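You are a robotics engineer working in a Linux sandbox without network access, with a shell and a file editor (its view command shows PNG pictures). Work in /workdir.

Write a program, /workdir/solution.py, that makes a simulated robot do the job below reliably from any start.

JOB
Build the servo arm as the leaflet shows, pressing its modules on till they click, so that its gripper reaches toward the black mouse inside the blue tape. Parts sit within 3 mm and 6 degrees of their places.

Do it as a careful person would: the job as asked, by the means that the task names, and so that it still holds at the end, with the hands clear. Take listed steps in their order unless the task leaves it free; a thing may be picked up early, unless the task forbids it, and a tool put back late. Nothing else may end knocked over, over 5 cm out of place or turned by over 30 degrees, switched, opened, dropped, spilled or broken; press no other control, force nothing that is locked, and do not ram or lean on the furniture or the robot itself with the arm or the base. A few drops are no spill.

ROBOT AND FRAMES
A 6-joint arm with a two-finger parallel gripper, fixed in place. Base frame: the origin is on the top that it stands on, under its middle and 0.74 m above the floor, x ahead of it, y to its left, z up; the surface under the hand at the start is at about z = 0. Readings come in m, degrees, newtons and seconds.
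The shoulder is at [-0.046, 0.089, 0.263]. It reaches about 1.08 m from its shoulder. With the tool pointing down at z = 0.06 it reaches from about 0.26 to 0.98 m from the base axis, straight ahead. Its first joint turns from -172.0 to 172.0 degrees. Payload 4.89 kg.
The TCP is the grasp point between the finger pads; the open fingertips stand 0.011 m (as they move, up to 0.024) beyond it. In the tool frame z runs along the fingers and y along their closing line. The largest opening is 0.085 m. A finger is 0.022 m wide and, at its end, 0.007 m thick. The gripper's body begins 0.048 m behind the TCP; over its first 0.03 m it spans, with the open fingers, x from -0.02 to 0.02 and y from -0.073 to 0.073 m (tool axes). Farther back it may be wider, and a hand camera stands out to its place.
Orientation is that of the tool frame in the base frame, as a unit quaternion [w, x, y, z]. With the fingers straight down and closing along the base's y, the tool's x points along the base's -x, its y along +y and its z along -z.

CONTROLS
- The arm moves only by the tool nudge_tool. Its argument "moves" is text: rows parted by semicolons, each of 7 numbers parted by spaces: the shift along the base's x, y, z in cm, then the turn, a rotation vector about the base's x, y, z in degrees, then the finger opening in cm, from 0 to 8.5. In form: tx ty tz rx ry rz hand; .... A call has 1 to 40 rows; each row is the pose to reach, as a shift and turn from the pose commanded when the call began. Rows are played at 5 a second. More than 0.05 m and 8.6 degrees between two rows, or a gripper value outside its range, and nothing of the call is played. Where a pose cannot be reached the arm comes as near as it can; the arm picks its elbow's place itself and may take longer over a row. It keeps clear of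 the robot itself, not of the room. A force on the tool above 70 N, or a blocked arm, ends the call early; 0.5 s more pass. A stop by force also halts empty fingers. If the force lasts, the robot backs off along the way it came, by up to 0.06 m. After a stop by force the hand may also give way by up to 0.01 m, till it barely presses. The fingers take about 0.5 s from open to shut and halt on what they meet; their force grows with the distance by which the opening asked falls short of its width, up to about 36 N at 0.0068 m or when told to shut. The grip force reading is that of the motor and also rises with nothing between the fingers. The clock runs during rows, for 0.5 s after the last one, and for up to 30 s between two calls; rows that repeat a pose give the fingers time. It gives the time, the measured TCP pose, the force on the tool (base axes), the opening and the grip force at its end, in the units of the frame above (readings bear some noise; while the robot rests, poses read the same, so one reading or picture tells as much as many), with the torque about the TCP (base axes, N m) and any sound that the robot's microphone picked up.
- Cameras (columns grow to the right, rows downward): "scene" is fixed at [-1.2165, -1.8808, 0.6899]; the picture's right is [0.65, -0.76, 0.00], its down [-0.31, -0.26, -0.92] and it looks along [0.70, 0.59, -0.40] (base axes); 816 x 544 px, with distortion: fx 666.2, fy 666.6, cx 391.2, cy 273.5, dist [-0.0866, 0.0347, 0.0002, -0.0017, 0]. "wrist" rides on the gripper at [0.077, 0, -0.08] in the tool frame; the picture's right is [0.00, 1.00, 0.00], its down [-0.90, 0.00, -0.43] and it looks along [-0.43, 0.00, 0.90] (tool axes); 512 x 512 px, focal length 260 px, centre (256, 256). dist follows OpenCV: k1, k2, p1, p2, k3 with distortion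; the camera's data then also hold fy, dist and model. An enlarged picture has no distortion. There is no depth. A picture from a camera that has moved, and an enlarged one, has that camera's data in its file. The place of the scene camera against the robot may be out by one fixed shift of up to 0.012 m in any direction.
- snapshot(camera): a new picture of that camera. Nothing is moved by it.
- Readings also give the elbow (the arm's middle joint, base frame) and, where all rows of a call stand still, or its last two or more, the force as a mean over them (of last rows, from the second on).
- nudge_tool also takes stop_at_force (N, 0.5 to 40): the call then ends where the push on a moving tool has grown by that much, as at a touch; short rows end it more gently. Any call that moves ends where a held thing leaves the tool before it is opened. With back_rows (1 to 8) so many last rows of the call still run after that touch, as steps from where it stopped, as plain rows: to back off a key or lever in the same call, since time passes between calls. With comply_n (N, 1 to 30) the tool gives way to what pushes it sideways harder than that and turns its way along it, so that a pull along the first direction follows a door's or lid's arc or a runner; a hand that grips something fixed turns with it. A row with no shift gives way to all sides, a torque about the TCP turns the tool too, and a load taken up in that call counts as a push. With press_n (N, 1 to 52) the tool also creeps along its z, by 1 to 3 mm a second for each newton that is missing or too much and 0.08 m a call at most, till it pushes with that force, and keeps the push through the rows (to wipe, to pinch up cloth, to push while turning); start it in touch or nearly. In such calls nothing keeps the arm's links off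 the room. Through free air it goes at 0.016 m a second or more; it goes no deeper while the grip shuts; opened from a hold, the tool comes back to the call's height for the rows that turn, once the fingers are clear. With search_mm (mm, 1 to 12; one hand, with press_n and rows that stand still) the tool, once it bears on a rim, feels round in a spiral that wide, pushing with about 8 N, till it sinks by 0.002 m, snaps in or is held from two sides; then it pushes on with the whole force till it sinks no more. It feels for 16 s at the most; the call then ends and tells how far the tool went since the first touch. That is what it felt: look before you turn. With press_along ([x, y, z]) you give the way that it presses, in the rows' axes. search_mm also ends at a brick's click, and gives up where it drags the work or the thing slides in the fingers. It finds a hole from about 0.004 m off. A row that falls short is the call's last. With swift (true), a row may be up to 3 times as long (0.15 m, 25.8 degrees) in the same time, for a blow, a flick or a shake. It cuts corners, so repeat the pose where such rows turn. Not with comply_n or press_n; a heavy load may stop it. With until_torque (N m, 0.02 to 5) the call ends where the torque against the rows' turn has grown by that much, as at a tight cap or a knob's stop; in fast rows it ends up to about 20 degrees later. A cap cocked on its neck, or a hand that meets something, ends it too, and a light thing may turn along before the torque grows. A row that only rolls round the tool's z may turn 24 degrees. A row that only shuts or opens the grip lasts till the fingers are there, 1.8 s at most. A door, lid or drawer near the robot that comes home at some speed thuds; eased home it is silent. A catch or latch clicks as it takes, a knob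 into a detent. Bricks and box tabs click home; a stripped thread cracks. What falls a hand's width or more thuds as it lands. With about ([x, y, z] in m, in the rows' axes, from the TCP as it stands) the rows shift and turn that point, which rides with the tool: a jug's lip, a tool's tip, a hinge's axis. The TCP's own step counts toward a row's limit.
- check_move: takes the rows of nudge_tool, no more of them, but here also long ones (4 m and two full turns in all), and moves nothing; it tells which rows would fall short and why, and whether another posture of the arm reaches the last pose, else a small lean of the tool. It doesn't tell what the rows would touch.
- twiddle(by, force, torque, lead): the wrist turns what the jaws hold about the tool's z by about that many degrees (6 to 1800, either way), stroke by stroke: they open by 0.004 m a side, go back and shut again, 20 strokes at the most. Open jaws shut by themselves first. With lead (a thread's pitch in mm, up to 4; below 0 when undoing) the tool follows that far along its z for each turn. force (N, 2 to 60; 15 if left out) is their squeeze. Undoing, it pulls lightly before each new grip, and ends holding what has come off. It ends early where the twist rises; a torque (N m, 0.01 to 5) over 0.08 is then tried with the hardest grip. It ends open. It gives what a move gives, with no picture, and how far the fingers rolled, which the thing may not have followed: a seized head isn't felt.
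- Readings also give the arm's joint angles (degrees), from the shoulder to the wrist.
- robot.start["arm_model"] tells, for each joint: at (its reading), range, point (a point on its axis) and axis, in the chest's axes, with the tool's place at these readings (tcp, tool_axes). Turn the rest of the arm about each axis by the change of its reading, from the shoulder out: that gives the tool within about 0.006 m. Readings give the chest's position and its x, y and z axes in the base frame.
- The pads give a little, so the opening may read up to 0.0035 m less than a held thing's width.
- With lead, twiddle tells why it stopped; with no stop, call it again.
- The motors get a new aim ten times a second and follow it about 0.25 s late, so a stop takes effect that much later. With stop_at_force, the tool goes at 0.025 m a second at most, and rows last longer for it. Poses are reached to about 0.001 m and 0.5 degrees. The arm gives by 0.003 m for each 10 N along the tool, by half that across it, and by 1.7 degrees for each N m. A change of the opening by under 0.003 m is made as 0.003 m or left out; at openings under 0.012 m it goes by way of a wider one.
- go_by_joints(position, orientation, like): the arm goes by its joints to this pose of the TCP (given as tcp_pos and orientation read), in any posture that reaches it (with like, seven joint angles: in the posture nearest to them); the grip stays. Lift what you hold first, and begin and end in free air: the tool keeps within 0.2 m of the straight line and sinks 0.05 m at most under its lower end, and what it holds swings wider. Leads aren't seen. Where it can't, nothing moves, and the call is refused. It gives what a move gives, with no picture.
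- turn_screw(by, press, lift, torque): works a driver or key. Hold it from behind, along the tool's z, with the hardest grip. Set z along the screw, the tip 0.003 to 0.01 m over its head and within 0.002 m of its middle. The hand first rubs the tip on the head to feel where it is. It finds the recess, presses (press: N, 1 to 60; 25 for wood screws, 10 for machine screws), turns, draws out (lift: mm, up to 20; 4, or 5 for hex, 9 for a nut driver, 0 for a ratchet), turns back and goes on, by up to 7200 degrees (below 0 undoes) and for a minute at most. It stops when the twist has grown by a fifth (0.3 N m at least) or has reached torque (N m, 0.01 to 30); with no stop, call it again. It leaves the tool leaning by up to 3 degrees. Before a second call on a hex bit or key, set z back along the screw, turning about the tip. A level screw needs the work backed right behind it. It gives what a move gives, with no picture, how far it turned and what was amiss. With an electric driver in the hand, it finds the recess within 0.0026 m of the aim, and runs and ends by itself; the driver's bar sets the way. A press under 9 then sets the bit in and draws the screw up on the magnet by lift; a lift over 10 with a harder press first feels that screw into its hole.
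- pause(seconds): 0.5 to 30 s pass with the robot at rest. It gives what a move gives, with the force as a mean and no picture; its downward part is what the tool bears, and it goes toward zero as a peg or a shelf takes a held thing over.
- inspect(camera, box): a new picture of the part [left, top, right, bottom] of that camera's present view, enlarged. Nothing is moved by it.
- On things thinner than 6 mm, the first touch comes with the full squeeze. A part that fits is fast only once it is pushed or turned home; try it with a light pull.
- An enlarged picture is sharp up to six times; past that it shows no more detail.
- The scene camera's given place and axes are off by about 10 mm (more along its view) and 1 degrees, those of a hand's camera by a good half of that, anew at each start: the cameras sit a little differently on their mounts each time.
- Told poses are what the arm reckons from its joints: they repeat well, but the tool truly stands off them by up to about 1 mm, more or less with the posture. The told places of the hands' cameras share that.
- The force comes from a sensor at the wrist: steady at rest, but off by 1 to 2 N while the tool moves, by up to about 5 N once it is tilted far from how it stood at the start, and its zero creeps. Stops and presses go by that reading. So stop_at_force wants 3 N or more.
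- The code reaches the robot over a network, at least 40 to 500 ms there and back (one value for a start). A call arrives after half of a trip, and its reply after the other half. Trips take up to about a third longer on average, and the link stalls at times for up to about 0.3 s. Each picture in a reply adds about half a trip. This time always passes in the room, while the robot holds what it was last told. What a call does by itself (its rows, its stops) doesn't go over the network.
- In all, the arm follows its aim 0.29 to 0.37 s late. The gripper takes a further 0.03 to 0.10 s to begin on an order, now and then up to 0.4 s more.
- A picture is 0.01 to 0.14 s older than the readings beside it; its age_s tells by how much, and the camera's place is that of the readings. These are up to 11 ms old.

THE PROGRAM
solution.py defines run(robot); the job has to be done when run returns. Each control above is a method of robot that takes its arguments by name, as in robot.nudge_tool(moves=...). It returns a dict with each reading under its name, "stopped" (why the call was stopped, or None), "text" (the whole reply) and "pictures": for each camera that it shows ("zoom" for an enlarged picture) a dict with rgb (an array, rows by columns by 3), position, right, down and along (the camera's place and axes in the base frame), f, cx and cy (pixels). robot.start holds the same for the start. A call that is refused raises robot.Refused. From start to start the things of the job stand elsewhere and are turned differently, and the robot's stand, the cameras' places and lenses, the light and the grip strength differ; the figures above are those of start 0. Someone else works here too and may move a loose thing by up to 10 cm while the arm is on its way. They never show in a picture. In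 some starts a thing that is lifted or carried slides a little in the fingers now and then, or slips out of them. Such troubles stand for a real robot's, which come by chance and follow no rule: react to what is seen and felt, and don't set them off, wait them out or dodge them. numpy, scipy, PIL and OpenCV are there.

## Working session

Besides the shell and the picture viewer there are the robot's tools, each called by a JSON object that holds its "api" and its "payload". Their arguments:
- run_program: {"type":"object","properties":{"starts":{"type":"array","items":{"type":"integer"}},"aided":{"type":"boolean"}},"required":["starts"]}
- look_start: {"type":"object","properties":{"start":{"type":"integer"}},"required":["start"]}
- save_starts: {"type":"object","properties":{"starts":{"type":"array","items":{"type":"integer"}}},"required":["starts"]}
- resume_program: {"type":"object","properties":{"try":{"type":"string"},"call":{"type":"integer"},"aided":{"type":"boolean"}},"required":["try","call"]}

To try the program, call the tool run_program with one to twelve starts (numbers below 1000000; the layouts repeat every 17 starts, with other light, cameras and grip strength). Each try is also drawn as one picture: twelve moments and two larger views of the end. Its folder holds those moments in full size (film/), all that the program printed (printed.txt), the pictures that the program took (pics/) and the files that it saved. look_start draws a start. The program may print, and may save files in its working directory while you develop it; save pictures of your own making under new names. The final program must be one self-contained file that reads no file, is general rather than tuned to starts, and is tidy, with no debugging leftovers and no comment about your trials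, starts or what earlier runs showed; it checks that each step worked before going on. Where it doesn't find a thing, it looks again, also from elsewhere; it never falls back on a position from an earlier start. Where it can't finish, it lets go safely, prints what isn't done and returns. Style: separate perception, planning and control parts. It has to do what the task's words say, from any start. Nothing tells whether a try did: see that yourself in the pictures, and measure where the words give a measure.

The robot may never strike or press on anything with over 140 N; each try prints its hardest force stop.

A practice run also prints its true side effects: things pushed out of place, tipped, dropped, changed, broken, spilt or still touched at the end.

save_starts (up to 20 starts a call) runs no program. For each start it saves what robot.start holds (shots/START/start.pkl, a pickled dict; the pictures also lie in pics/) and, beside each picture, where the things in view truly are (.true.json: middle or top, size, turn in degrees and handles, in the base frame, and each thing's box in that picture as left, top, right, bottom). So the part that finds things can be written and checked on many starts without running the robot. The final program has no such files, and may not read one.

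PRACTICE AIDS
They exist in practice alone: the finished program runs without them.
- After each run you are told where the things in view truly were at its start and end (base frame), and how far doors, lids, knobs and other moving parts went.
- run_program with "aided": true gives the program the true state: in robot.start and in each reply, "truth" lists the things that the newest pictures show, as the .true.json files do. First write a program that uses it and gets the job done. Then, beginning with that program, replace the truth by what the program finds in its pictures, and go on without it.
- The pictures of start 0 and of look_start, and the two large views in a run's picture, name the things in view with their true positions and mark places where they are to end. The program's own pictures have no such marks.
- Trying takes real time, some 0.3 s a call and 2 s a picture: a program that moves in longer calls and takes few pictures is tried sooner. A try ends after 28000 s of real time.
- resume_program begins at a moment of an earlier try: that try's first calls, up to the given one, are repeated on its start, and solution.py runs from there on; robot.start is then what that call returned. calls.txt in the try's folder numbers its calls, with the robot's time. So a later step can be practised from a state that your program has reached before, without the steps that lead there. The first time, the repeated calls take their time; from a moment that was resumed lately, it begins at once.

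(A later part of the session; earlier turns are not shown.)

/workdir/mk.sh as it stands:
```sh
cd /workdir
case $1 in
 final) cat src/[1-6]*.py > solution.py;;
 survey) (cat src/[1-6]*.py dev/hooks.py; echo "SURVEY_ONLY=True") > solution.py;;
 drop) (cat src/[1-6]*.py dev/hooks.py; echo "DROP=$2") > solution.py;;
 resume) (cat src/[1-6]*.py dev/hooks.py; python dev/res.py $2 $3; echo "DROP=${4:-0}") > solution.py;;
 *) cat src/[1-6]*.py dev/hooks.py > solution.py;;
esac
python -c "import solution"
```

```bash
cd /workdir && cat src/35_search.py
```

```text
FAINT_EDGE, CLEAR_EDGE = 0.018, 0.07


def ramp(values, zero, one):
    return np.clip((values - zero) / (one - zero), 0, 1)


def table_colour(views):
    """The commonest grey in some views."""
    colours = np.concatenate([view.smooth[::4, ::4].reshape(-1, 3) for view in views])
    light = colours.mean(1)
    grey = (np.ptp(colours, axis=1) < 0.25 * light) & (light > 0.45 * np.percentile(light, 90))
    return np.median(colours[grey], axis=0)


@dataclass
class Grid:
    """Square cells on a plane: the frame of its first cell, the cells' size, and their numbers in x and y."""
    frame: np.ndarray
    cell: float
    size: tuple

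    @classmethod
    def about(cls, frame, half, cell):
        counts = np.ceil(np.broadcast_to(half, 2) / cell).astype(int)
        return cls(frame @ pose((*(-counts * cell), 0)), cell, tuple(2 * counts + 1))

    def points(self, columns, rows):
        return apply(self.frame, np.stack([columns * self.cell, rows * self.cell, np.zeros(np.shape(rows))], -1))

    def all_points(self):
        return self.points(*np.meshgrid(*map(np.arange, self.size)))

    def cells(self, points, eye=None):
        """Where points fall on the grid: straight down, or along the rays from an eye."""
        local = apply(inverse(self.frame), points)
        if eye is not None:
            eye = apply(inverse(self.frame), eye)
            local = eye + (local - eye) * eye[2] / np.maximum(eye[2] - local[..., 2:], 5.0)
        return local[..., :2] / self.cell

    def raised(self, height):
        return Grid(self.frame @ pose((0, 0, height)), self.cell, self.size)

    def gather(self, view, image):
        """A view's image laid on the grid."""
        camera = np.array([[view.focal, 0, view.centre[0]], [0, view.focal, view.centre[1]], [0, 0, 1]])
        matrix = camera @ (inverse(view.frame) @ self.frame)[:3, [0, 1, 3]] * [self.cell, self.cell, 1]
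        flat = cv2.warpPerspective(image, matrix, self.size, flags=cv2.INTER_LINEAR | cv2.WARP_INVERSE_MAP)
        flat[matrix[2, 0] * np.arange(self.size[0]) + matrix[2, 1] * np.arange(self.size[1])[:, None] + matrix[2, 2] < 20] = 0
        return flat


def tints(ratios):
    """Darkness and two axes of hue, from colours over the table's; all are zero on the table."""
    red, green, blue = cv2.split(ratios)
    light = np.maximum(np.maximum(red, green), blue)
    warm, verdant = (red - blue) / (light + 0.15), (1.15 * green - 0.58 * (red + blue)) / (light + 0.15)
    strength = cv2.magnitude(warm, verdant)
    gain = ramp(strength, 0.1, 0.35) / (strength + 1e-6)
    return [ramp(light, 0.56, 0.34), warm * gain, verdant * gain]


def edge_channels(ratios):
    """The edges' strength times the cosine and sine of twice their direction."""
    roots = np.sqrt(ratios)
    along_x, along_y = (cv2.Sobel(roots, cv2.CV_32F, *way, scale=0.125) for way in ((1, 0), (0, 1)))
    xx, yy, xy = (cv2.transform(a * b, np.full((1, 3), 1 / 3))
                  for a, b in ((along_x, along_x), (along_y, along_y), (along_x, along_y)))
    gain = 1.3 * ramp(np.sqrt(xx + yy), FAINT_EDGE, CLEAR_EDGE) / (xx + yy + 1e-9)
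    return [cv2.GaussianBlur(channel * gain, (0, 0), 0.9) for channel in (xx - yy, 2 * xy)]


def features(ratios):
    return np.array(tints(ratios) + edge_channels(ratios))


def features_on(grid, view):
    """A view's features on a grid, and where they hold."""
    blur = 0.4 * grid.cell * view.focal / np.linalg.norm(view.frame[:3, 3] - grid.points(*np.divide(grid.size, 2)))
    ratios = grid.gather(view, cv2.GaussianBlur(view.smooth, (0, 0), max(blur, 0.3)) / view.lens.table.astype(np.float32))
    valid = cv2.erode((grid.gather(view, view.free_of_hand) > 0.9).astype(np.float32), np.ones((5, 5)))
    return features(ratios) * valid, valid


def paint(sheets, grid, eye):
    """Draws lists of (shape, pose) on a grid as an eye sees them, one below the other: colours and cover."""
    width, height = grid.size
    canvas = np.zeros((len(sheets), 2 * height, 2 * width, 4), np.uint8)
    canvas[..., :3] = 128
    for sheet, things in zip(canvas, sheets):
        for shape, place in things:
            cuts = np.cumsum([len(solid.points) for solid in shape.solids])
            outlines = np.split((grid.cells(apply(place, shape.points), eye) * 32 + 8).astype(np.int32), cuts)
            for number in shape.back_to_front(apply(inverse(place), eye)):
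                material = shape.solids[number].material
                colour = [128.0 * value for value in COLOURS[material]] + [40 if material == 'metal' else 128]
                cv2.fillConvexPoly(sheet, cv2.convexHull(outlines[number]), colour, shift=4)
    strip = cv2.resize(canvas.reshape(-1, 2 * width, 4), None, fx=0.5, fy=0.5, interpolation=cv2.INTER_AREA)
    strip = strip.astype(np.float32) / 128
    return cv2.GaussianBlur(strip[..., :3], (0, 0), 0.5), strip[..., 3]


def templates(shape, places, grid, eye):
    """For a shape in each place: the features it should show, the cells' weights (with a rim), and its cover."""
    colours, cover = paint([[(shape, place)] for place in places], grid, eye)
    weight = np.where((cover > 0.3) & (cover < 0.33), cover, cv2.dilate(np.sign(cover), np.ones((5, 5))))
    sheets = (len(places), -1, grid.size[0])
    return features(colours).reshape(5, *sheets), weight.reshape(sheets), cover.reshape(sheets)


def backdrop(seen, things, grid, eye):
    """The tints that some known things should show, and how the features seen differ from theirs."""
    colours, cover = paint([sorted(things, key=lambda thing: apply(thing[1], thing[0].middle)[2])], grid, eye)
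    expected = features(colours)
    alike = np.min([np.linalg.norm(seen[:3] - np.roll(expected[:3], way, (1, 2)), axis=0)
                    for way in itertools.product((-1, 0, 1), repeat=2)], axis=0) < 0.5
    covered = cv2.dilate(cover, np.ones((3, 3))) > 0
    edged = cv2.dilate(cv2.magnitude(*expected[3:]), np.ones((3, 3))) > 0.3
    return expected[:3], np.concatenate([(seen - expected)[:3] * ~(alike & covered), seen[3:] * ~edged])


def match(views, shape, attitudes, spot, reach, others=(), cell=2.0):
    """Tries a shape in each attitude all round a spot: the best (likeness, pose) for each attitude.

    The likeness compares what the shape would change in the known scene with what is seen to differ from it.
    """
    plane = pose(np.add(spot, (0, 0, 10)))
    places = [shifted(attitude, spot) for attitude in attitudes]
    corners = np.concatenate([apply(place, shape.corners) for place in places])
    steps = int(reach / cell)
    sums = np.zeros((2, len(places), 2 * steps + 1, 2 * steps + 1), np.float32)
    for view in views:
        eye = view.frame[:3, 3]
        extent = Grid(plane, cell, (1, 1)).cells(corners, eye).clip(-150, 150)
        low, high = np.floor(extent.min(0)) - 4, np.ceil(extent.max(0)) + 5
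        small = Grid(plane @ pose((*low * cell, 0)), cell, tuple((high - low).astype(int)))
        large = Grid(small.frame @ pose((-steps * cell, -steps * cell, 0)), cell,
                     tuple(fft.next_fast_len(int(side) + 2 * steps, real=True) for side in small.size))
        seen, valid = features_on(large, view)
        behind, seen = backdrop(seen, others, large, eye) if others else (0 * seen[:3], seen)
        behind, seen = behind * valid, seen * valid
        image = fft.rfft2(np.array([*seen, -(seen[:3] * behind).sum(0), (behind ** 2).sum(0), (seen ** 2).sum(0),
                                    0.3 + 0.7 * valid, *(-2 * behind)]))[:, None]
        for first in range(0, len(places), 24):
            wanted, weight, cover = templates(shape, places[first:first + 24], small, eye)
            pattern = fft.rfft2(np.array([*(wanted * weight), cover, weight, (wanted ** 2).sum(0) * weight]),
                                valid.shape).conj()
            shared = (image[:6] * pattern[:6]).sum(0)
            total = (image[6:9] * pattern[5:]).sum(0) + (image[9:] * pattern[:3]).sum(0)
            sums[:, first:first + 24] += fft.irfft2([shared, total], valid.shape)[..., :2 * steps + 1, :2 * steps + 1]
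    found = []
    for scores, place in zip(2 * sums[0] / np.maximum(sums[1], 1), places):
        row, column = np.unravel_index(scores.argmax(), scores.shape)
        found.append((float(scores[row, column]), shifted(place, ((column - steps) * cell, (row - steps) * cell, 0))))
    return found


def all_yaws(rest, period=360.0, step=15.0):
    return [pose(yaw=yaw) @ rest for yaw in np.arange(0, period, step)]


def read_words(shape, period, place, views):
    """Turns a standing shape so that its words read best: (how well they do, pose)."""
    grid = Grid.about(pose((0, 0, shape.high[2])), shape.high[:2] - 1, 0.4)
    sheet = np.zeros(grid.size[::-1], np.float32)
    for text, xs, ys in shape.words:
        ink = cv2.putText(np.zeros((120, 60 * len(text)), np.uint8), text, (10, 80), cv2.FONT_HERSHEY_SIMPLEX, 2, 255, 7)
        left, top, width, height = cv2.boundingRect(ink)
        (x0, y0), (x1, y1) = np.round(grid.cells(np.c_[xs, ys, (0, 0)])).astype(int)
        sheet[y0:y1, x0:x1] = cv2.resize(ink[top:top + height, left:left + width][::-1], (x1 - x0, y1 - y0),
                                         interpolation=cv2.INTER_AREA)
    sheet = cv2.GaussianBlur(sheet, (0, 0), 2.0)[8:-8, 8:-8]
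    options = []
    for turned in (place @ pose(yaw=spin) for spin in np.arange(0, 360, period)):
        flat = [Grid(turned @ grid.frame, grid.cell, grid.size).gather(view, view.smooth[..., 0])[2:-2, 2:-2] for view in views]
        flat = [cv2.GaussianBlur(image - cv2.GaussianBlur(image, (0, 0), 12), (0, 0), 1.2) for image in flat]
        options.append((np.mean([np.abs(cv2.matchTemplate(image, sheet, cv2.TM_CCOEFF_NORMED)).max() for image in flat]), turned))
    return max(options, key=score)


def judge(shape, period, found, views, others):
    """The merit of a sighting, and its pose, turned so that the shape's words read best."""
    spot = foot(shape, found.place)
    alike = match(views, shape, [shifted(found.place, -spot)], spot, 0, others, 1.5)[0][0]
    merit = 0.6 * alike + 0.4 * np.nan_to_num(found.support, nan=0.3).mean()
    facing = [view for view in views if unit(view.frame[:3, 3] - spot) @ found.place[:3, 2] > 0.4]
    if shape.words and facing:
        legible, turned = read_words(shape, period, found.place, facing)
        return merit + 0.7 * (legible - 0.45), turned
    return merit, found.place


def polish(shape, period, place, views, others=(), reach=8.0):
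    """Fits a shape near a pose, keeping its height and tilt: (merit, pose). With no reach, edges alone lead it."""
    if not views:
        return 0.0, place
    all_round = period < 90 and abs(place[2, 2]) > 0.999
    turns, sigmas = ((0,), ON_TABLE[:5] + (0.001,)) if all_round else (np.arange(-9, 10, 3), ON_TABLE)
    if reach:
        spot = foot(shape, place)
        attitudes = [pose(yaw=yaw) @ shifted(place, -spot) for yaw in turns]
        place = max(match(views, shape, attitudes, spot, reach, others), key=score)[1]
    return judge(shape, period, fit_pose(shape, place, views, sigmas, (3.5, 2.5, 1.5, 1, 0.8), others), views, others)


def examine(part, place, views, others):
    """Fits a part near where it is thought to be, also turned end for end: (merit, pose)."""
    merit, fitted = max((polish(part.shape, part.period, place, views, others, reach) for reach in (0, 14)), key=score)
    if part.period > 180 or place[2, 2] < 0.9:
        spot = foot(part.shape, fitted)
        other = polish(part.shape, part.period, pose(spot, yaw=180) @ shifted(fitted, -spot), views, others)
        if other[0] > merit + 0.02:
            return other
    return merit, fitted


def find_board(view, spot):
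    """The board's rough pose from one wide view, or None."""
    likeness, place = max(match([view], BOARD, all_yaws(rests(BOARD)[0], step=7.5), spot, 480, cell=5.0), key=score)
    return fit_board(place, view).place if likeness > 0.6 else None


def fit_board(place, view):
    return fit_pose(BOARD, place, [view], (20, 20, 20, 0.1, 0.1, 5), (18, 14, 10, 7, 5, 3, 2))


def fit_mate(assembly, board, point, view, others):
    """Fits the board's pose to the pieces on it that lie near a point, given in its frame."""
    near = [solid for solid in assembly.solids if solid.gap(np.array([point]))[0] < 55]
    far = [solid for solid in assembly.solids if solid not in near]
    others = others + [(Shape(*far), board)] if far else others
    return fit_pose(Shape(*near), board, [view], (1, 1, 0.15, 0.02, 0.02, 0.1), (2, 1.5, 1, 0.8), others)


def refit_board(assembly, board, views):
    """Finds the board with all that is built on it near its last pose."""
    attitudes = [pose(yaw=yaw_of(board) + yaw) for yaw in np.arange(-30, 31, 3)]
    rough = max(match(views, assembly, attitudes, board[:3, 3], 140, cell=4.0), key=score)[1]
    return fit_pose(assembly, rough, views, (20, 20, 0.1, 0.01, 0.01, 5), (8, 5, 3, 2, 1.5, 1, 0.8))


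def fit_hold(shape, hold, view, others, wide=False):
    """Fits a held part: it can slide and turn only in the plane of the pads."""
    sigmas, reaches = ((8, 0.15, 8, 0.1, 12, 0.15), (7, 5, 3, 2, 1.5, 1, 0.8)) if wide else \
        ((3, 0.15, 2, 0.1, 4, 0.15), (2, 1.5, 1, 0.8))
    found = fit_pose(shape, view.tool @ hold, [view], sigmas, reaches, others, view.tool[:3, :3])
    return Sighting(inverse(view.tool) @ found.place, np.nan_to_num(found.support))


def slide_in_hand(shape, before, view, others):
    """How a held part has moved in the tool's frame since an earlier sighting; None if the view does not tell."""
    best = fit_hold(shape, before.place, view, others)
    if best.support < 0.85 * before.support:
        centre = pose(apply(before.place, shape.middle))
        starts = [centre @ small_pose((x, 0, z, 0, tilt, 0)) @ inverse(centre) @ before.place
                  for x, z, tilt in itertools.product((0, -6, 6), (0, 7), (0, -10, 10))]
        best = max([best] + [fit_hold(shape, start, view, others, True) for start in starts], key=lambda fit: fit.support[0])
    if best.support < 0.6 * before.support:
        return None
    drawn = [view.pixels(apply(view.tool @ fit.place, shape.corners)) for fit in (before, best)]
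    moved = np.linalg.norm(drawn[1] - drawn[0], axis=1).mean() * np.linalg.norm(view.lens.mount[:3, 3]) / view.focal
    return best.place @ inverse(before.place) if moved > 0.45 else np.eye(4)
```

```bash
cd /workdir && cat src/37_survey.py; cat dev/lib.py; cat dev/ed.py; cat dev/res.py; cat layouts.txt | head -30
```

```text
LEAST_MERIT = 0.55


def bare_table(view):
    """For each pixel: whether it shows bare table, and whether it shows anything but the hand."""
    shrink = min(1.0, 290 / view.focal)
    ratios = cv2.resize(view.smooth, None, fx=shrink, fy=shrink, interpolation=cv2.INTER_AREA) / view.lens.table
    found = features(ratios.astype(np.float32))
    busy = ((found[:3] ** 2).sum(0) > 0.2) | ((found[3:] ** 2).sum(0) > 0.1)
    busy = cv2.morphologyEx(busy.astype(np.float32), cv2.MORPH_CLOSE, np.ones((7, 7)))
    return np.dstack([1 - cv2.resize(busy, tuple(view.size)), np.ones(view.size[::-1], np.float32)]) * view.free_of_hand[..., None]


class Relief:
    """How high things may stand on each cell of the table: up to where the views see bare table past them."""

    LEVELS = np.arange(4.0, 280, 8)

    def __init__(self, grid, views):
        self.grid = grid
        masks = [bare_table(view) for view in views]
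        standing = np.ones(grid.size[::-1], bool)
        self.height = np.zeros(standing.shape)
        self.hint = np.zeros(standing.shape, bool)
        for level in self.LEVELS:
            bare, seen = np.moveaxis(sum(grid.raised(level).gather(view, mask) for view, mask in zip(views, masks)), 2, 0)
            standing &= (seen > 0.5) & (bare < np.maximum(0.3 * seen, 0.5))
            self.height[standing] = level + 4
            if level < 120:
                self.hint |= standing | ((seen > 2.5) & (bare < (0.45 if level < 20 else 0.25) * seen))
            if level == self.LEVELS[0]:
                self.bare = (seen > 0.5) & ~standing
        solid = cv2.morphologyEx(self.bare.astype(np.uint8), cv2.MORPH_OPEN, np.ones((9, 9)))
        labels, count = ndimage.label(solid)
        largest = labels == 1 + np.argmax(ndimage.sum(solid, labels, range(1, count + 1))) if count else solid
        self.table = np.zeros(standing.shape, np.uint8)
        if largest.any():
            cv2.fillConvexPoly(self.table, cv2.convexHull(cv2.findNonZero(largest.astype(np.uint8))), 1)

    def under(self, things, margin):
        """The cells under some things, or within a margin of them."""
        mask = np.zeros(self.table.shape, np.uint8)
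        for shape, place in things:
            for solid in shape.solids:
                corners = np.round(self.grid.cells(apply(place, solid.points)) * 16).astype(np.int32)
                cv2.fillConvexPoly(mask, cv2.convexHull(corners), 1, shift=4)
        return ndimage.distance_transform_edt(1 - mask) * self.grid.cell <= margin if mask.any() else mask > 0

    def spots(self, things, spacing=24.0):
        """Points that cover what stands free on the table and is none of the given things."""
        hint = (self.hint & (self.table > 0) & ~self.under(things, 8.0)).astype(np.uint8)
        hint = cv2.morphologyEx(hint, cv2.MORPH_CLOSE, np.ones((4, 4)))
        depth = ndimage.distance_transform_edt(hint) * self.grid.cell
        near_bare = ndimage.distance_transform_edt(~self.bare) * self.grid.cell < 30
        merit = np.where(near_bare & (depth > 5), cv2.GaussianBlur(depth, (0, 0), 1.5), 0)
        found = []
        while merit.any():
            row, column = np.unravel_index(merit.argmax(), merit.shape)
            found.append(self.grid.points(column, row))
            cv2.circle(merit, (int(column), int(row)), int(max(spacing, depth[row, column] + 6) / self.grid.cell), 0, -1)
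        return found

    def clutter(self, things):
        """Points on the surface of all that is none of the given things. Wide patches are taken to be flat."""
        unknown = ((self.height > 0) & (self.table > 0) & ~self.under(things, 12.0)).astype(np.uint8)
        labels, _ = ndimage.label(cv2.morphologyEx(unknown, cv2.MORPH_OPEN, np.ones((4, 4))))
        wide = np.bincount(labels.ravel())[labels] * self.grid.cell ** 2 > 70 ** 2
        filled = self.LEVELS[:, None, None] < np.minimum(self.height, np.where(wide, 40, 120)) * (labels > 0)
        level, row, column = np.nonzero(filled & ~ndimage.binary_erosion(filled, border_value=1))
        return self.grid.points(column, row) + np.outer(self.LEVELS[level] + 4, Z)


def best_views(views, spot, count, margin=30.0):
    """The views that look down on a spot most steeply and show a margin round it."""
    ring = np.add(spot, [margin * heading(a) + (0, 0, 20) for a in range(0, 360, 90)])
    shown = [view.sample(view.free_of_hand, view.pixels(ring)[None]).ravel() * view.holds(view.pixels(ring)) for view in views]
    merits = [unit(view.frame[:3, 3] - spot)[2] + share.mean() - 0.12 * np.linalg.norm(view.frame[:3, 3] - spot) / view.focal
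              for view, share in zip(views, shown)]
    return [views[k] for k in np.argsort(merits)[::-1][:count] if shown[k].mean() > 0.7]


def could_be(shape, seen):
    """Whether some features hold the hues and the darkness that a shape needs."""
    materials = {solid.material for solid in shape.solids if solid.material != 'black' or solid is shape.solids[0]}
    dark, warm, verdant = seen[:3]
    amounts = {'blue': warm < -0.5, 'red': (warm > 0.4) & (verdant < -0.15), 'green': verdant > 0.25,
               'wood': warm > 0.5, 'gloss': dark > 0.5, 'black': dark > 0.3}
    return all(amounts[material].sum() >= 4 for material in materials & amounts.keys())


def recognise(kinds, spots, views, known):
    """Finds standing things at some spots. The kinds map names to (shape, period); gives the poses by name."""
    guesses = {name: [] for name in kinds}
    for spot in spots:
        chosen = best_views(views, spot, 2)
        for name, (shape, period) in kinds.items():
            if chosen and could_be(shape, features_on(Grid.about(pose(spot), shape.radius + 20, 2.0), chosen[0])[0]):
                attitudes = all_yaws(rests(shape)[0], period, 15 if shape.radius < 70 else 10)
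                guesses[name].append(max(match(chosen, shape, attitudes, spot, max(20, shape.radius / 2)), key=score))
    polished = [(*polish(shape, period, place, best_views(views, foot(shape, place), 4), known), name)
                for name, (shape, period) in kinds.items() for place in best_guesses(guesses[name], period, 3)]
    found = {}
    for merit, place, name in sorted(polished, key=score, reverse=True):
        taken = [(kinds[other][0], there) for other, there in found.items()] + known
        if merit > LEAST_MERIT and name not in found and not overlaps(kinds[name][0], place, taken):
            found[name] = place
    return found


def best_guesses(guesses, period, count, least=0.3):
    """The best few distinct poses out of some (likeness, pose)."""
    spins, chosen = np.array([turn((0, 0, angle)) for angle in np.arange(0, 360, period)]), []
    for likeness, place in sorted(guesses, key=score, reverse=True):
        if likeness < least or len(chosen) == count:
            break
        steps = [inverse(other) @ place for other in chosen]
        if all(np.linalg.norm(step[:3, 3]) > 8 or (spins * step[:3, :3]).sum((1, 2)).max() < 2.8 for step in steps):
            chosen.append(place)
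    return chosen


def resting_attitudes(part):
    step = 15 if part.shape.radius < 70 else 10
    return [attitude for rest in rests(part.shape, part.period)
            for attitude in all_yaws(rest, part.period if abs(rest[2, 2]) > 0.999 else 360, step)]


def seek(part, views, floors, others):
    """Where a part may lie on some floors, given as (middle, reach): a few (merit, pose) far apart, the best first."""
    shape, polished, found = part.shape, [], []
    guesses = [guess for middle, reach in floors
               for guess in match(views, shape, resting_attitudes(part), middle, reach, others, 2.5)]
    for place in best_guesses(guesses, part.period, 40, 0.15):
        spot = foot(shape, place)
        crowd = sum(np.linalg.norm(foot(shape, other) - spot) < 30 for _, other in polished)
        if crowd < 5 and len(polished) < 12 and not overlaps(shape, place, others, 10.0):
            polished.append(polish(shape, part.period, place, best_views(views, spot, 4), others))
    for merit, place in sorted(polished, key=score, reverse=True):
        if merit > 0.25 and all(np.linalg.norm(foot(shape, other) - foot(shape, place)) > 35 for _, other in found):
            found.append((merit, place))
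    return found[:3]


def study(part, guess, views, levels, others):
    """Fits a part that lies about as guessed, resting on one of some levels or else anyhow: (merit, pose)."""
    shape, period, middle = part.shape, part.period, apply(guess, part.shape.middle)
    guesses = [found for level in levels
               for found in match(views, shape, resting_attitudes(part), np.r_[middle[:2], level], 30, others)]
    best = max([polish(shape, period, place, views, others) for place in best_guesses(guesses, period, 6, -1)], key=score)
    if best[0] > 0.85:
        return best

    def tried(places, reach):
        spot = middle - (0, 0, 10)
        return match(views, shape, [shifted(place, -spot) for place in places], spot, reach, others, 2.5)

    def about_middle(place, step):
        centre = pose(apply(place, shape.middle))
        return centre @ step @ inverse(centre) @ place

    lays = [laid(shape, up)[:3, :3] for up in unlike(directions(200), period, 24)]
    turned = [turn((0, 0, yaw)) @ lay for lay in lays for yaw in range(0, 360, 20)]
    guesses += tried([guess] + [pose(middle - axes @ shape.middle, axes) for axes in turned], 20)
    for angle, rise in ((14, 8), (7, 4)):
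        steps = [small_pose((0, 0, z * rise, *np.multiply(way, angle)))
                 for *way, z in itertools.product((-1, 0, 1), repeat=4)]
        guesses = tried([about_middle(place, step) for place in best_guesses(guesses, period, 6, -1) for step in steps], 8)
    free = max([judge(shape, period, fit_pose(shape, place, views, ANYHOW, (4, 3, 2.5, 2, 1.5, 1, 0.8), others), views, others)
                for place in best_guesses(guesses, period, 6, -1)], key=score)
    shift = np.linalg.norm(apply(free[1], shape.middle) - apply(best[1], shape.middle))
    same = shift < 1.5 and angle_between(free[1][2, :3], best[1][2, :3]) < 4
    return best if same or free[0] < best[0] + 0.03 else free


def overlaps(shape, place, things, depth=2.0):
    own = apply(place, surface(shape))
    return any(other.gap(apply(inverse(there), own)).min() < -depth for other, there in things
               if np.linalg.norm(apply(there, other.middle) - apply(place, shape.middle)) < other.radius + shape.radius - depth)


def find_leaflets(views, board):
    """Finds the sloping sheets behind the board: the planes on which their print looks alike from all views."""
    low, ridge = LEAFLET.low[1], LEAFLET.points[LEAFLET.points[:, 2].argmax()]
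    slope = np.degrees(np.arctan2(ridge[2], ridge[1] - low))
    greys = [np.log(view.smooth.mean(2) + 10) for view in views]
    prints = [np.dstack([np.tanh(5 * (cv2.GaussianBlur(grey, (0, 0), view.focal / 220) - cv2.GaussianBlur(grey, (0, 0), view.focal / 50))),
                         np.ones_like(grey)]) * view.free_of_hand[..., None] for view, grey in zip(views, greys)]
    cell, width = 5.0, int((LEAFLET.high[0] - LEAFLET.low[0]) / 5.0)
    tries = []
    for yaw, foot in itertools.product(np.arange(-8, 9, 2), np.arange(120, 380, 5)):
        base = board @ pose((0, foot, 0), yaw=yaw)
        grid = Grid(base @ pose((-1000, 0, 0), turn((slope, 0, 0))), cell, (340, 36))
        flat = np.array([grid.gather(view, image) for view, image in zip(views, prints)])
        count = flat[..., 1].sum(0)
        agreed = (flat[..., 0].sum(0) ** 2 - (flat[..., 0] ** 2).sum(0)) / (count * (count - 1) + 4)
        evidence = (np.sqrt(np.maximum(agreed.mean(0), 0)) - 0.19) * ramp(count.mean(0), 1, 6)
        profile = np.convolve(evidence, np.ones(width) / width, 'same')
        for column in np.flatnonzero(profile == ndimage.maximum_filter(profile, width)):
            tries.append((profile[column], base @ pose((column * cell - 1000, -low, 0))))
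    found = []
    for merit, place in sorted(tries, key=score, reverse=True):
        if merit > 0.025 and all(abs((inverse(other) @ place)[0, 3]) > 0.9 * width * cell for other in found):
            near = sorted(views, key=lambda view: np.linalg.norm((view.frame - place)[:2, 3]))[:12]
            place = fit_pose(LEAFLET, place, near, (0.01, 4, 0.2, 0.05, 0.05, 1.5), (8, 5, 3), axes=place[:3, :3]).place
            slid = [place @ pose((shift, 0, 0)) for shift in np.arange(-30, 31, 2.0)]
            found.append(max(slid, key=lambda there: np.nanmean([support(view, LEAFLET, there) for view in near] + [0])))
    return found
import glob,pickle,sys,json,re
import numpy as np,cv2
sys.path.insert(0,'/workdir/dev')
from mont import *
exec(''.join(open(f).read() for f in sorted(glob.glob('/workdir/src/[1-6]*.py'))))
np.set_printoptions(suppress=True,precision=2,linewidth=200)
NAMES={'arm battery':'battery','black mouse':'mouse','servo controller':'controller','red stop button':'stop button','blue elbow servo':'elbow servo','forearm tube':'forearm','small gripper':'gripper','white camera':'camera'}
def load(run):
    L=pickle.load(open(f'/workdir/runs/{run}/log.pkl','rb')); lens=Lens()
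    for l in L:
        if l['tag']=='mount': lens.mount=l['mount']
    for l in L:
        if 'rgb' in l: l['v']=View(dict(rgb=l['rgb'],f=l['f'],cx=l['c'][0],cy=l['c'][1]),l['tool'],l['w'],lens)
    return L,lens
def wire(v,things,img=None,col=(0,255,0),k=1):
    im=cv2.resize(v.rgb if img is None else img,None,fx=k,fy=k,interpolation=cv2.INTER_CUBIC) if img is None else img
    for sh,T in things:
        for s in sh.solids:
            for e in s.edges:
                P=apply(T,e)
                if (apply(inverse(v.frame),P)[:,2]<5).any(): continue
                p=(v.pixels(P)+.5)*k-.5; cv2.line(im,tuple((p[0]*16).astype(int)),tuple((p[1]*16).astype(int)),col,1,cv2.LINE_AA,4)
    return im
def dots(v,sh,T,others=(),k=1,img=None,col=(0,255,0)):
    im=cv2.resize(v.rgb,None,fx=k,fy=k,interpolation=cv2.INTER_CUBIC) if img is None else img
    o=outline(v,sh,T,others)
    for p in (o.pixels+.5)*k-.5: cv2.circle(im,tuple((p*16).astype(int)),14,col,-1,cv2.LINE_AA,4)
    return im
def start_of(s): return pickle.load(open(f'/workdir/shots/{s}/start.pkl','rb'))
def layout(s):
    out={}; on=False
    for line in open('/workdir/layouts.txt'):
        m=re.match(r'\s*(?:start|==)?\s*(\d+)\b',line)
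        if not line.startswith('    '): on=bool(m) and int(m.group(1))==s; continue
        m=re.match(r'\s+(.+?)\s+(\[.*?\]) (\[.*?\]) (\S+)',line)
        if on and m: out[NAMES.get(m.group(1),m.group(1))]=(np.array(json.loads(m.group(2)))*1000,np.array(json.loads(m.group(3)))*1000,float(m.group(4)))
    return out
def tpose(o,shape): return pose((o[0][0],o[0][1],0),yaw=o[2])@pose((-shape.middle[0],-shape.middle[1],0))
def truth_of(L):
    T=[l for l in L if l['tag']=='truth'][0]['truth']
    sh=lambda n: PARTS[n].shape if n in PARTS else STAND if 'stand' in n else LEAFLET if 'leaflet' in n else BOARD if 'base board' in n else None
    return {n:tpose((np.array(o['centre'])*1000,0,o['yaw']),sh(n)) for n,o in T.items() if sh(n)}
def show(f):
    f=np.moveaxis(f,0,-1)
    return np.hstack([np.clip(128+np.dstack([f[...,1]*.8-f[...,2]*.4,f[...,2]*.8,-f[...,1]*.8-f[...,2]*.4])*127-f[...,:1]*128,0,255),np.clip(128+127*np.dstack([f[...,3],f[...,4],-f[...,3]]),0,255)]).astype(np.uint8)
def load2(run):
    L=pickle.load(open(f'/workdir/runs/{run}/log.pkl','rb')); lens=Lens()
    st=[l for l in L if l['tag']=='scene']; st=(st[0] if st else L[-1])['state']; lens.mount=st['mount']; lens.table=st['colour']
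    for l in L:
        if 'jpg' in l: l['v']=View(dict(rgb=cv2.imdecode(l['jpg'],1),f=l['f'],cx=l['c'][0],cy=l['c'][1]),l['tool'],l['w'],lens)
    return L,lens
def scene_of(st,clutter=None):
    s=Scene(st['table'],st['board'],st['wall'],st['ground'],dict(st['loose']),dict(st['built']),[(LEAFLET if k=='L' else STAND,p) for k,p in st['fix']])
    if clutter is not None: s.clutter=clutter
    return s
def tp(l,n):
    o=l['truth'][n]; sh=PARTS[n].shape if n in PARTS else BOARD
    return pose((o['centre'][0]*1000,o['centre'][1]*1000,o['centre'][2]*1000-sh.middle[2]),yaw=o['yaw'])@pose((-sh.middle[0],-sh.middle[1],0))
def sub(path,a,b):
    path='/workdir/src/'+path; s=open(path).read(); assert a in s,(path,a); open(path,'w').write(s.replace(a,b,1))
def between(path,a,b,new):
    path='/workdir/src/'+path; s=open(path).read(); i=s.index(a); j=s.index(b,i) if b else len(s); open(path,'w').write(s[:i]+new+s[j:])
G,K,E,S,V,P,C,J='10_geometry.py','20_kit.py','30_edges.py','35_search.py','37_survey.py','40_planning.py','50_control.py','60_job.py'
import pickle,sys,numpy as np
L=pickle.load(open(f'/workdir/runs/{sys.argv[1]}/log.pkl','rb')); c=int(sys.argv[2])
sc=[l for l in L if l['tag']=='scene'][0]; l=[l for l in L if l['call']==c][-1]
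R=dict(state=l['state'],clutter=sc['clutter'].astype(np.float16),call=c,start=sc['start'],dropped=list(l['state']['built'])+[l.get('name')],picture=dict(rgb=np.zeros((512,512,0),np.uint8),f=260.2,cx=256,cy=256))
print('RESUME=',repr(pickle.dumps(R)))
== start 0 [0.2891, 0.4799, 0.2847] [0.0, 0.0, 1.0, 0.0] [49.9, 7.5, 0.0, 106.2, 113.7, 90.0, 49.9] [-1.2165 -1.8808  0.6899] 260.2 None (512, 512, 3)
    arm battery              [0.376, 0.408, 0.013] [0.05, 0.034, 0.026] -5.0 0 
    black mouse              [0.584, 0.326, 0.016] [0.092, 0.052, 0.032] -173.0 0 
    servo controller         [0.394, -0.067, 0.012] [0.06, 0.046, 0.023] 57.0 0 
    red stop button          [0.328, 0.253, 0.013] [0.03, 0.03, 0.026] -172.0 0 
    base servo               [0.847, 0.147, 0.024] [0.054, 0.02, 0.047] 128.0 0 
    turntable                [1.055, 0.096, 0.012] [0.056, 0.056, 0.023] -108.0 0 
    shoulder servo           [0.916, 0.137, 0.024] [0.045, 0.042, 0.048] -169.0 0 
    upper arm link           [0.785, 0.047, 0.039] [0.026, 0.032, 0.078] -89.0 0 
    blue elbow servo         [0.932, -0.027, 0.024] [0.045, 0.042, 0.048] 68.0 0 
    forearm tube             [0.798, 0.328, 0.013] [0.166, 0.028, 0.025] 1.0 0 
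    counterweight            [0.867, 0.216, 0.008] [0.028, 0.028, 0.016] 36.0 0 
    wrist servo              [0.597, -0.066, 0.033] [0.074, 0.036, 0.065] -27.0 0 
    small gripper            [0.643, 0.016, 0.06] [0.022, 0.057, 0.119] 55.0 0 
    white camera             [0.382, 0.253, 0.013] [0.024, 0.024, 0.026] -60.0 0 
    board leaflet            [0.005, 0.479, 0.133] [0.42, 0.193, 0.265] 0.0 0 
    green terminal block     [0.197, 0.255, 0.011] [0.021, 0.012, 0.022] 0.0 0 
== start 1 [0.6038, 0.1747, 0.2909] [0.0, 0.0, 1.0, 0.0] [4.3, 12.4, 0.0, 99.3, 111.7, 90.0, 4.3] [-0.5149 -1.2138  1.5393] 260.2 None (512, 512, 3)
    arm battery              [0.355, 0.308, 0.013] [0.05, 0.034, 0.026] -16.0 0 
    black mouse              [0.446, 0.368, 0.016] [0.092, 0.052, 0.032] -79.0 0 
    servo controller         [0.598, -0.013, 0.012] [0.06, 0.046, 0.023] -92.0 0 
    base servo               [0.84, 0.347, 0.024] [0.054, 0.02, 0.047] -35.0 0 
    turntable                [0.678, 0.063, 0.012] [0.056, 0.056, 0.023] -68.0 0 
    shoulder servo           [0.835, 0.282, 0.024] [0.045, 0.042, 0.048] -173.0 0 
    upper arm link           [0.856, 0.214, 0.039] [0.026, 0.032, 0.078] -116.0 0 
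    blue elbow servo         [1.001, 0.217, 0.024] [0.045, 0.042, 0.048] 151.0 0 
    forearm tube             [0.63, 0.391, 0.013] [0.166, 0.028, 0.025] 10.0 0 
    counterweight            [0.789, 0.147, 0.008] [0.028, 0.028, 0.016] -133.0 0 
    wrist servo              [0.269, 0.275, 0.033] [0.074, 0.036, 0.065] -128.0 0 
    small gripper            [0.414, 0.118, 0.06] [0.022, 0.057, 0.119] -131.0 0 
```

```bash
cd /workdir && sh mk.sh
```

```text
(no output)
```

{"api": "run_program", "payload": {"starts": [0,1,2,3], "aided": true}}

```text
start 0: the program ran to its end; ended at 841 s after 471 calls; force stops 0; side effects: none; picture: runs/021_start0/film.png
truly, at the start (base frame, m): arm battery middle [0.376, 0.408, 0.013], turned -5.0 degrees; black mouse middle [0.584, 0.326, 0.016], turned -173.0 degrees; servo controller middle [0.394, -0.067, 0.012], turned 57.0 degrees; red stop button middle [0.328, 0.253, 0.013], turned -172.0 degrees; base servo middle [0.847, 0.147, 0.024], turned 128.0 degrees; turntable middle [1.055, 0.096, 0.012], turned -108.0 degrees; shoulder servo middle [0.916, 0.137, 0.024], turned -169.0 degrees; upper arm link middle [0.785, 0.047, 0.039], turned -89.0 degrees; blue elbow servo middle [0.932, -0.027, 0.024], turned 68.0 degrees; forearm tube middle [0.798, 0.328, 0.013], turned 1.0 degrees; counterweight middle [0.867, 0.216, 0.008], turned 36.0 degrees; wrist servo middle [0.597, -0.066, 0.033], turned -27.0 degrees; small gripper middle [0.643, 0.016, 0.06], turned 55.0 degrees; white camera middle [0.382, 0.253, 0.013], turned -60.0 degrees; board leaflet middle [0.005, 0.479, 0.133], turned 0.0 degrees; green terminal block middle [0.197, 0.255, 0.011], turned 0.0 degrees
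truly, at the end (base frame, m): arm battery middle [0.651, 0.122, 0.029], turned 0.0 degrees; black mouse middle [0.571, 0.205, 0.03], turned 0.0 degrees; servo controller middle [0.733, 0.122, 0.029], turned 0.0 degrees; red stop button middle [0.57, 0.122, 0.03], turned 179.0 degrees; base servo middle [0.72, 0.205, 0.04], turned 0.0 degrees; turntable middle [0.73, 0.205, 0.066], turned 180.0 degrees; shoulder servo middle [0.738, 0.205, 0.091], turned 0.0 degrees; upper arm link middle [0.73, 0.205, 0.144], turned 0.0 degrees; blue elbow servo middle [0.737, 0.205, 0.197], turned 0.0 degrees; forearm tube middle [0.691, 0.205, 0.223], turned 0.0 degrees; counterweight middle [0.76, 0.205, 0.234], turned 0.0 degrees; wrist servo middle [0.595, 0.204, 0.215], turned 0.0 degrees; small gripper middle [0.57, 0.205, 0.162], turned 0.0 degrees; white camera middle [0.594, 0.205, 0.251], turned 0.0 degrees; arm leaflet middle [0.655, 0.479, 0.133], turned 0.0 degrees; arm base board middle [0.655, 0.17, 0.019], turned 0.0 degrees
The servo arm is built.
drops 0 slips 1 other retries 0

start 1: the program ran to its end; ended at 720 s after 436 calls; force stops 0; side effects: none; picture: runs/021_start1/film.png
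truly, at the start (base frame, m): arm battery middle [0.355, 0.308, 0.013], turned -16.0 degrees; black mouse middle [0.446, 0.368, 0.016], turned -79.0 degrees; servo controller middle [0.598, -0.013, 0.012], turned -92.0 degrees; base servo middle [0.84, 0.347, 0.024], turned -35.0 degrees; turntable middle [0.678, 0.063, 0.012], turned -68.0 degrees; shoulder servo middle [0.835, 0.282, 0.024], turned -173.0 degrees; upper arm link middle [0.856, 0.214, 0.039], turned -116.0 degrees; blue elbow servo middle [1.001, 0.217, 0.024], turned 151.0 degrees; forearm tube middle [0.63, 0.391, 0.013], turned 10.0 degrees; counterweight middle [0.789, 0.147, 0.008], turned -133.0 degrees; wrist servo middle [0.269, 0.275, 0.033], turned -128.0 degrees; small gripper middle [0.414, 0.118, 0.06], turned -131.0 degrees; arm base board middle [0.605, 0.22, 0.019], turned 0.0 degrees; wooden gripper stand middle [0.305, 0.165, 0.047], turned 0.0 degrees; arm leaflet middle [0.591, 0.536, 0.133], turned 0.0 degrees
truly, at the end (base frame, m): arm battery middle [0.6, 0.172, 0.029], turned 0.0 degrees; black mouse middle [0.52, 0.255, 0.03], turned 0.0 degrees; servo controller middle [0.683, 0.172, 0.029], turned 0.0 degrees; red stop button middle [0.52, 0.172, 0.03], turned -91.0 degrees; base servo middle [0.67, 0.255, 0.04], turned 0.0 degrees; turntable middle [0.68, 0.255, 0.066], turned 0.0 degrees; shoulder servo middle [0.688, 0.255, 0.091], turned 0.0 degrees; upper arm link middle [0.68, 0.255, 0.144], turned -180.0 degrees; blue elbow servo middle [0.687, 0.255, 0.197], turned 0.0 degrees; forearm tube middle [0.641, 0.255, 0.223], turned 0.0 degrees; counterweight middle [0.71, 0.255, 0.234], turned -1.0 degrees; wrist servo middle [0.545, 0.254, 0.215], turned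 0.0 degrees; small gripper middle [0.52, 0.255, 0.162], turned 180.0 degrees; white camera middle [0.544, 0.255, 0.251], turned 0.0 degrees; arm base board middle [0.605, 0.22, 0.019], turned 0.0 degrees
The servo arm is built.
drops 0 slips 0 other retries 0

start 2: the program ran to its end; ended at 723 s after 473 calls; force stops 0; side effects: none; picture: runs/021_start2/film.png
truly, at the start (base frame, m): arm battery middle [0.288, -0.382, 0.013], turned -113.0 degrees; black mouse middle [0.663, -0.21, 0.016], turned -55.0 degrees; servo controller middle [0.374, -0.022, 0.012], turned 142.0 degrees; red stop button middle [0.554, -0.119, 0.013], turned -94.0 degrees; base servo middle [0.942, -0.436, 0.024], turned -115.0 degrees; turntable middle [0.7, -0.742, 0.012], turned 93.0 degrees; shoulder servo middle [0.8, -0.545, 0.024], turned 101.0 degrees; upper arm link middle [0.742, -0.59, 0.039], turned 149.0 degrees; blue elbow servo middle [0.696, -0.526, 0.024], turned 74.0 degrees; forearm tube middle [0.919, -0.573, 0.013], turned 32.0 degrees; counterweight middle [0.527, -0.546, 0.008], turned 154.0 degrees; wrist servo middle [0.459, -0.149, 0.033], turned -79.0 degrees; small gripper middle [0.348, -0.431, 0.06], turned 91.0 degrees; white camera middle [0.494, 0.003, 0.013], turned 40.0 degrees; arm base board middle [0.583, -0.343, 0.019], turned -45.0 degrees; wooden gripper stand middle [0.332, -0.17, 0.047], turned -45.0 degrees
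truly, at the end (base frame, m): arm battery middle [0.547, -0.374, 0.029], turned -45.0 degrees; black mouse middle [0.548, -0.258, 0.03], turned -45.0 degrees; servo controller middle [0.605, -0.432, 0.029], turned -45.0 degrees; red stop button middle [0.49, -0.317, 0.03], turned -44.0 degrees; base servo middle [0.654, -0.364, 0.04], turned -45.0 degrees; turntable middle [0.661, -0.371, 0.066], turned 135.0 degrees; shoulder servo middle [0.667, -0.377, 0.091], turned -45.0 degrees; upper arm link middle [0.661, -0.371, 0.144], turned 135.0 degrees; blue elbow servo middle [0.667, -0.377, 0.197], turned -45.0 degrees; forearm tube middle [0.919, -0.573, 0.013], turned 32.0 degrees; counterweight middle [0.527, -0.546, 0.008], turned 154.0 degrees; wrist servo middle [0.459, -0.149, 0.033], turned -79.0 degrees; small gripper middle [0.348, -0.431, 0.06], turned 91.0 degrees; white camera middle [0.494, 0.003, 0.013], turned 40.0 degrees; arm base board middle [0.584, -0.343, 0.019], turned -45.0 degrees
Not built in: forearm, counterweight, wrist servo, gripper, camera
drops 0 slips 0 other retries 13

start 3: the program ran to its end; ended at 352 s after 169 calls; force stops 0; side effects: none; picture: runs/021_start3/film.png
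truly, at the start (base frame, m): arm battery middle [0.445, 0.2, 0.013], turned 4.0 degrees; black mouse middle [0.459, 0.431, 0.016], turned 178.0 degrees; servo controller middle [0.302, 0.113, 0.012], turned -155.0 degrees; red stop button middle [0.47, 0.054, 0.013], turned -8.0 degrees; base servo middle [0.921, 0.335, 0.024], turned 83.0 degrees; turntable middle [0.977, 0.183, 0.012], turned 120.0 degrees; shoulder servo middle [0.889, 0.096, 0.024], turned -17.0 degrees; upper arm link middle [0.816, 0.437, 0.039], turned 147.0 degrees; blue elbow servo middle [0.972, 0.465, 0.024], turned -63.0 degrees; forearm tube middle [0.661, 0.419, 0.013], turned -20.0 degrees; counterweight middle [0.853, 0.271, 0.008], turned -64.0 degrees; wrist servo middle [0.415, 0.282, 0.033], turned -165.0 degrees; small gripper middle [0.346, 0.401, 0.06], turned -113.0 degrees; white camera middle [0.53, 0.131, 0.013], turned -166.0 degrees; wooden gripper stand middle [0.355, 0.215, 0.047], turned 0.0 degrees; orange relay middle [0.195, 0.25, 0.011], turned 0.0 degrees
truly, at the end (base frame, m): arm battery middle [0.65, 0.222, 0.029], turned 0.0 degrees; black mouse middle [0.57, 0.305, 0.03], turned 0.0 degrees; servo controller middle [0.302, 0.113, 0.012], turned -155.0 degrees; red stop button middle [0.569, 0.265, 0.027], turned -115.0 degrees; base servo middle [0.921, 0.335, 0.024], turned 83.0 degrees; turntable middle [0.977, 0.183, 0.012], turned 120.0 degrees; shoulder servo middle [0.889, 0.096, 0.024], turned -17.0 degrees; blue elbow servo middle [0.972, 0.465, 0.024], turned -63.0 degrees; forearm tube middle [0.661, 0.419, 0.013], turned -20.0 degrees; counterweight middle [0.853, 0.271, 0.008], turned -64.0 degrees; wrist servo middle [0.415, 0.282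, 0.033], turned -165.0 degrees; small gripper middle [0.346, 0.401, 0.06], turned -113.0 degrees; white camera middle [0.53, 0.131, 0.013], turned -166.0 degrees; arm base board middle [0.655, 0.27, 0.019], turned 0.0 degrees; wooden gripper stand middle [0.355, 0.215, 0.047], turned 0.0 degrees; arm leaflet middle [0.668, 0.586, 0.133], turned 0.0 degrees
Not built in: stop button, controller, base servo, turntable, shoulder servo, upper arm link, elbow servo, forearm, counterweight, wrist servo, gripper, camera
drops 0 slips 1 other retries 11
```

```bash
cd /workdir; cat runs/021_start3/log.txt | cut -c1-260 | tail -n +25 | head -120
```

```text
[141 248s]       {'press_n': 7} h 10.3 [-0.02 -0.2 ] F [-3.3 -2.2  6.7] Tz -0.01 w 30.0 []
[142 251s]       {'press_n': 7} h 10.4 [-0.02 -0.1 ] F [-3.  -2.5  6.3] Tz -0.02 w 30.0 []
[143 253s]       {'press_n': 7} h 10.3 [-0.22 -0.1 ] F [-4.6 -2.6  6.7] Tz 0.0 w 30.0 []
[144 255s]       {'press_n': 7} h 10.2 [-0.32 -0.1 ] F [-4.4 -2.4  7. ] Tz 0.0 w 30.0 []
[145 258s]       {'press_n': 7} h 10.1 [-0.32 -0.1 ] F [-3.6 -2.6  7. ] Tz -0.02 w 30.0 []
[146 260s]       {'press_n': 7} h 9.9 [-0.22 -0.2 ] F [-4.2 -2.5  7.1] Tz -0.01 w 30.0 []
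[147 262s]       {'press_n': 7} h 9.4 [ 0.08 -0.3 ] F [-1.9 -1.3  5.9] Tz 0.01 w 29.7 []
[148 264s]       {'press_n': 7} h 8.6 [ 0.08 -0.4 ] F [-1.7 -1.2  6.2] Tz 0.02 w 29.7 []
[149 267s]       {'press_n': 7} h 8.2 [-0.12 -0.6 ] F [-4.7 -3.1  7.3] Tz -0.08 w 29.7 []
[150 269s]       {'press_n': 7} h 8.9 [-0.12 -0.6 ] F [-3.3 -3.   4.7] Tz -0.06 w 29.7 []
[151 272s]       {'press_n': 7} h 9.5 [ 0.28 -0.6 ] F [-4.2 -2.4  7.1] Tz -0.06 w 29.7 []
[152 274s]       {'press_n': 7} h 9.8 [ 0.38 -0.6 ] F [-3.8 -2.4  7. ] Tz -0.05 w 29.7 []
[153 275s]       {'press_n': 7} h 9.9 [ 0.28 -0.4 ] F [-2.7 -4.3  6.6] Tz -0.03 w 29.7 ['out of reach, approached as far as the arm can: row 4 (row 4: joint 6 at its end (1 is at the shoulder)']
[154 277s]       {'press_n': 10} h 9.9 [ 0.28 -0.2 ] F [-2.2 -7.2  8.9] Tz -0.02 w 29.7 []
[158 284s] SLIP stop button [570.4 224.3  90.2]
[158 284s] PRINT Trying again: the part slipped out of the fingers.
[158 284s] recover
[159 286s] find_again stop button
[159 286s] PRINT Trying again: the stop button was not found.
[159 286s] recover
[160 293s] find_again stop button
[160 293s] PRINT Trying again: the stop button was not found.
[160 293s] recover
[161 299s] find_again stop button
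[161 299s] PRINT Trying again: the stop button was not found.
[161 299s] recover
[162 305s] find_again stop button
[162 305s] PRINT Trying again: the stop button was not found.
[162 305s] recover
[163 312s] find_again stop button
[163 312s] PRINT Trying again: the stop button was not found.
[163 312s] recover
[164 318s] find_again stop button
[164 318s] PRINT Trying again: the stop button was not found.
[164 318s] recover
[165 325s] find_again stop button
[165 325s] PRINT Trying again: the stop button was not found.
[165 325s] recover
[166 332s] find_again stop button
[166 332s] PRINT Trying again: the stop button was not found.
[166 332s] recover
[167 338s] find_again stop button
[167 338s] PRINT Trying again: the stop button was not found.
[167 338s] recover
[168 345s] find_again stop button
[168 345s] PRINT Trying again: the stop button was not found.
[168 345s] recover
[169 352s] find_again stop button
[169 352s] PRINT Trying again: the stop button was not found.
[169 352s] withdraw
[169 352s] PRINT Not built in: stop button, controller, base servo, turntable, shoulder servo, upper arm link, elbow servo, forearm, counterweight, wrist servo, gripper, camera
[169 352s] end cpu 153
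```

```bash
cd /workdir && grep -n -E "PRINT|remedy|blocker|advance|SLIP|seek|study" runs/021_start2/log.txt | cut -c1-260 | head -60
```

```text
4:[82 100s] advance battery
11:[100 157s] advance mouse
17:[116 178s] advance stop button
20:[123 192s] PRINT Trying again: the fingers did not close on the stop button.
24:[134 207s]    seek stop button 0.85 [572. -28.  14.] tilt 0 up [0. 0. 1.]; 0.39 [ 566. -347.   30.] tilt 90 up [ 0.29 -0.96  0.  ] TRUE [572. -27.  13.] tilt 0 (1.8s)
25:[134 207s] advance stop button
38:[159 251s] advance controller
45:[183 291s] advance base servo
46:[183 291s]    plan_remedy base servo w 53 lean 15/15 tip 0 room 9.0 from [ 941. -437.   25.] tilt 0 up [0. 0. 1.] to [ 823. -387.   25.] tilt 0 up [0. 0. 1.] (0.5s)
51:[198 313s] advance base servo
60:[224 352s] advance turntable
61:[224 352s]    plan_remedy turntable w 56 lean 15/15 tip 0 room 9.0 from [ 700. -743.   12.] tilt 0 up [0. 0. 1.] to [ 624. -641.   13.] tilt 0 up [0. 0. 1.] (0.9s)
66:[239 376s] advance turntable
73:[263 417s] advance shoulder servo
74:[263 417s]    plan_remedy shoulder servo w 45 lean 8/8 tip 0 room 9.0 from [ 799. -545.   25.] tilt 0 up [-0. -0.  1.] to [ 795. -472.   25.] tilt 0 up [0. 0. 1.] (1.1s)
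79:[278 439s] advance shoulder servo
86:[303 480s] advance upper arm link
87:[303 480s]    plan_remedy forearm None (0.8s)
93:[326 516s] advance elbow servo
94:[326 516s]    plan_remedy forearm None (0.0s)
100:[350 555s] advance forearm
101:[350 555s]    plan_remedy forearm None (0.0s)
102:[350 555s]    blocker forearm None (0.0s)
103:[350 555s] PRINT Trying again: the hand finds no room at the forearm.
106:[361 568s]    seek forearm 0.89 [ 918. -573.   13.] tilt 0 up [-0. -0.  1.]; 0.53 [1005. -521.   14.] tilt 119 up [ 0.   -0.87 -0.49] TRUE [ 919. -573.   13.] tilt 0 (3.8s)
107:[361 568s] advance forearm
108:[361 568s]    plan_remedy forearm None (0.0s)
109:[361 568s]    blocker forearm None (0.0s)
110:[361 568s] PRINT Trying again: the hand finds no room at the forearm.
113:[372 583s]    seek forearm 0.89 [ 919. -574.   13.] tilt 0 up [-0. -0.  1.]; 0.55 [1006. -519.   14.] tilt 180 up [ 0. -0. -1.] TRUE [ 919. -573.   13.] tilt 0 (3.5s)
114:[372 583s] advance forearm
115:[372 583s]    plan_remedy forearm None (0.0s)
116:[372 583s]    blocker forearm None (0.0s)
117:[372 583s] PRINT Trying again: the hand finds no room at the forearm.
120:[383 597s]    seek forearm 0.88 [ 919. -574.   13.] tilt 0 up [-0. -0.  1.]; 0.52 [1007. -520.   14.] tilt 119 up [ 0.   -0.87 -0.49] TRUE [ 919. -573.   13.] tilt 0 (4.0s)
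121:[383 597s] advance forearm
122:[383 597s]    plan_remedy forearm None (0.0s)
123:[383 597s]    blocker forearm None (0.0s)
124:[383 597s] PRINT Trying again: the hand finds no room at the forearm.
127:[394 612s]    seek forearm 0.89 [ 919. -574.   13.] tilt 0 up [-0. -0.  1.]; 0.53 [1010. -520.   14.] tilt 119 up [ 0.   -0.87 -0.49] TRUE [ 919. -573.   13.] tilt 0 (3.4s)
128:[394 612s] advance forearm
129:[394 612s]    plan_remedy forearm None (0.0s)
130:[394 612s]    blocker forearm None (0.0s)
131:[394 612s] PRINT Trying again: the hand finds no room at the forearm.
134:[405 627s]    seek forearm 0.88 [ 918. -574.   13.] tilt 0 up [-0. -0.  1.]; 0.52 [1006. -522.   14.] tilt 119 up [ 0.   -0.87 -0.49] TRUE [ 919. -573.   13.] tilt 0 (3.5s)
135:[405 627s] advance forearm
136:[405 627s]    plan_remedy forearm None (0.0s)
137:[405 627s]    blocker forearm None (0.0s)
138:[405 627s] PRINT Trying again: the hand finds no room at the forearm.
141:[416 641s]    seek forearm 0.89 [ 919. -574.   13.] tilt 0 up [-0. -0.  1.]; 0.53 [1006. -521.   15.] tilt 119 up [ 0.   -0.87 -0.49] TRUE [ 919. -573.   13.] tilt 0 (3.4s)
142:[416 641s] advance forearm
143:[416 641s]    plan_remedy forearm None (0.0s)
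144:[416 641s]    blocker forearm None (0.0s)
145:[416 641s] PRINT Trying again: the hand finds no room at the forearm.
148:[427 656s]    seek forearm 0.89 [ 919. -574.   13.] tilt 0 up [-0. -0.  1.]; 0.53 [1003. -523.   15.] tilt 119 up [ 0.   -0.87 -0.49] TRUE [ 919. -573.   13.] tilt 0 (3.5s)
149:[427 656s] advance forearm
150:[427 656s]    plan_remedy forearm None (0.0s)
151:[427 656s]    blocker forearm None (0.0s)
152:[427 656s] PRINT Trying again: the hand finds no room at the forearm.
155:[438 670s]    seek forearm 0.88 [ 919. -574.   13.] tilt 0 up [-0. -0.  1.]; 0.53 [1002. -520.   14.] tilt 180 up [ 0. -0. -1.] TRUE [ 919. -573.   13.] tilt 0 (3.3s)
```

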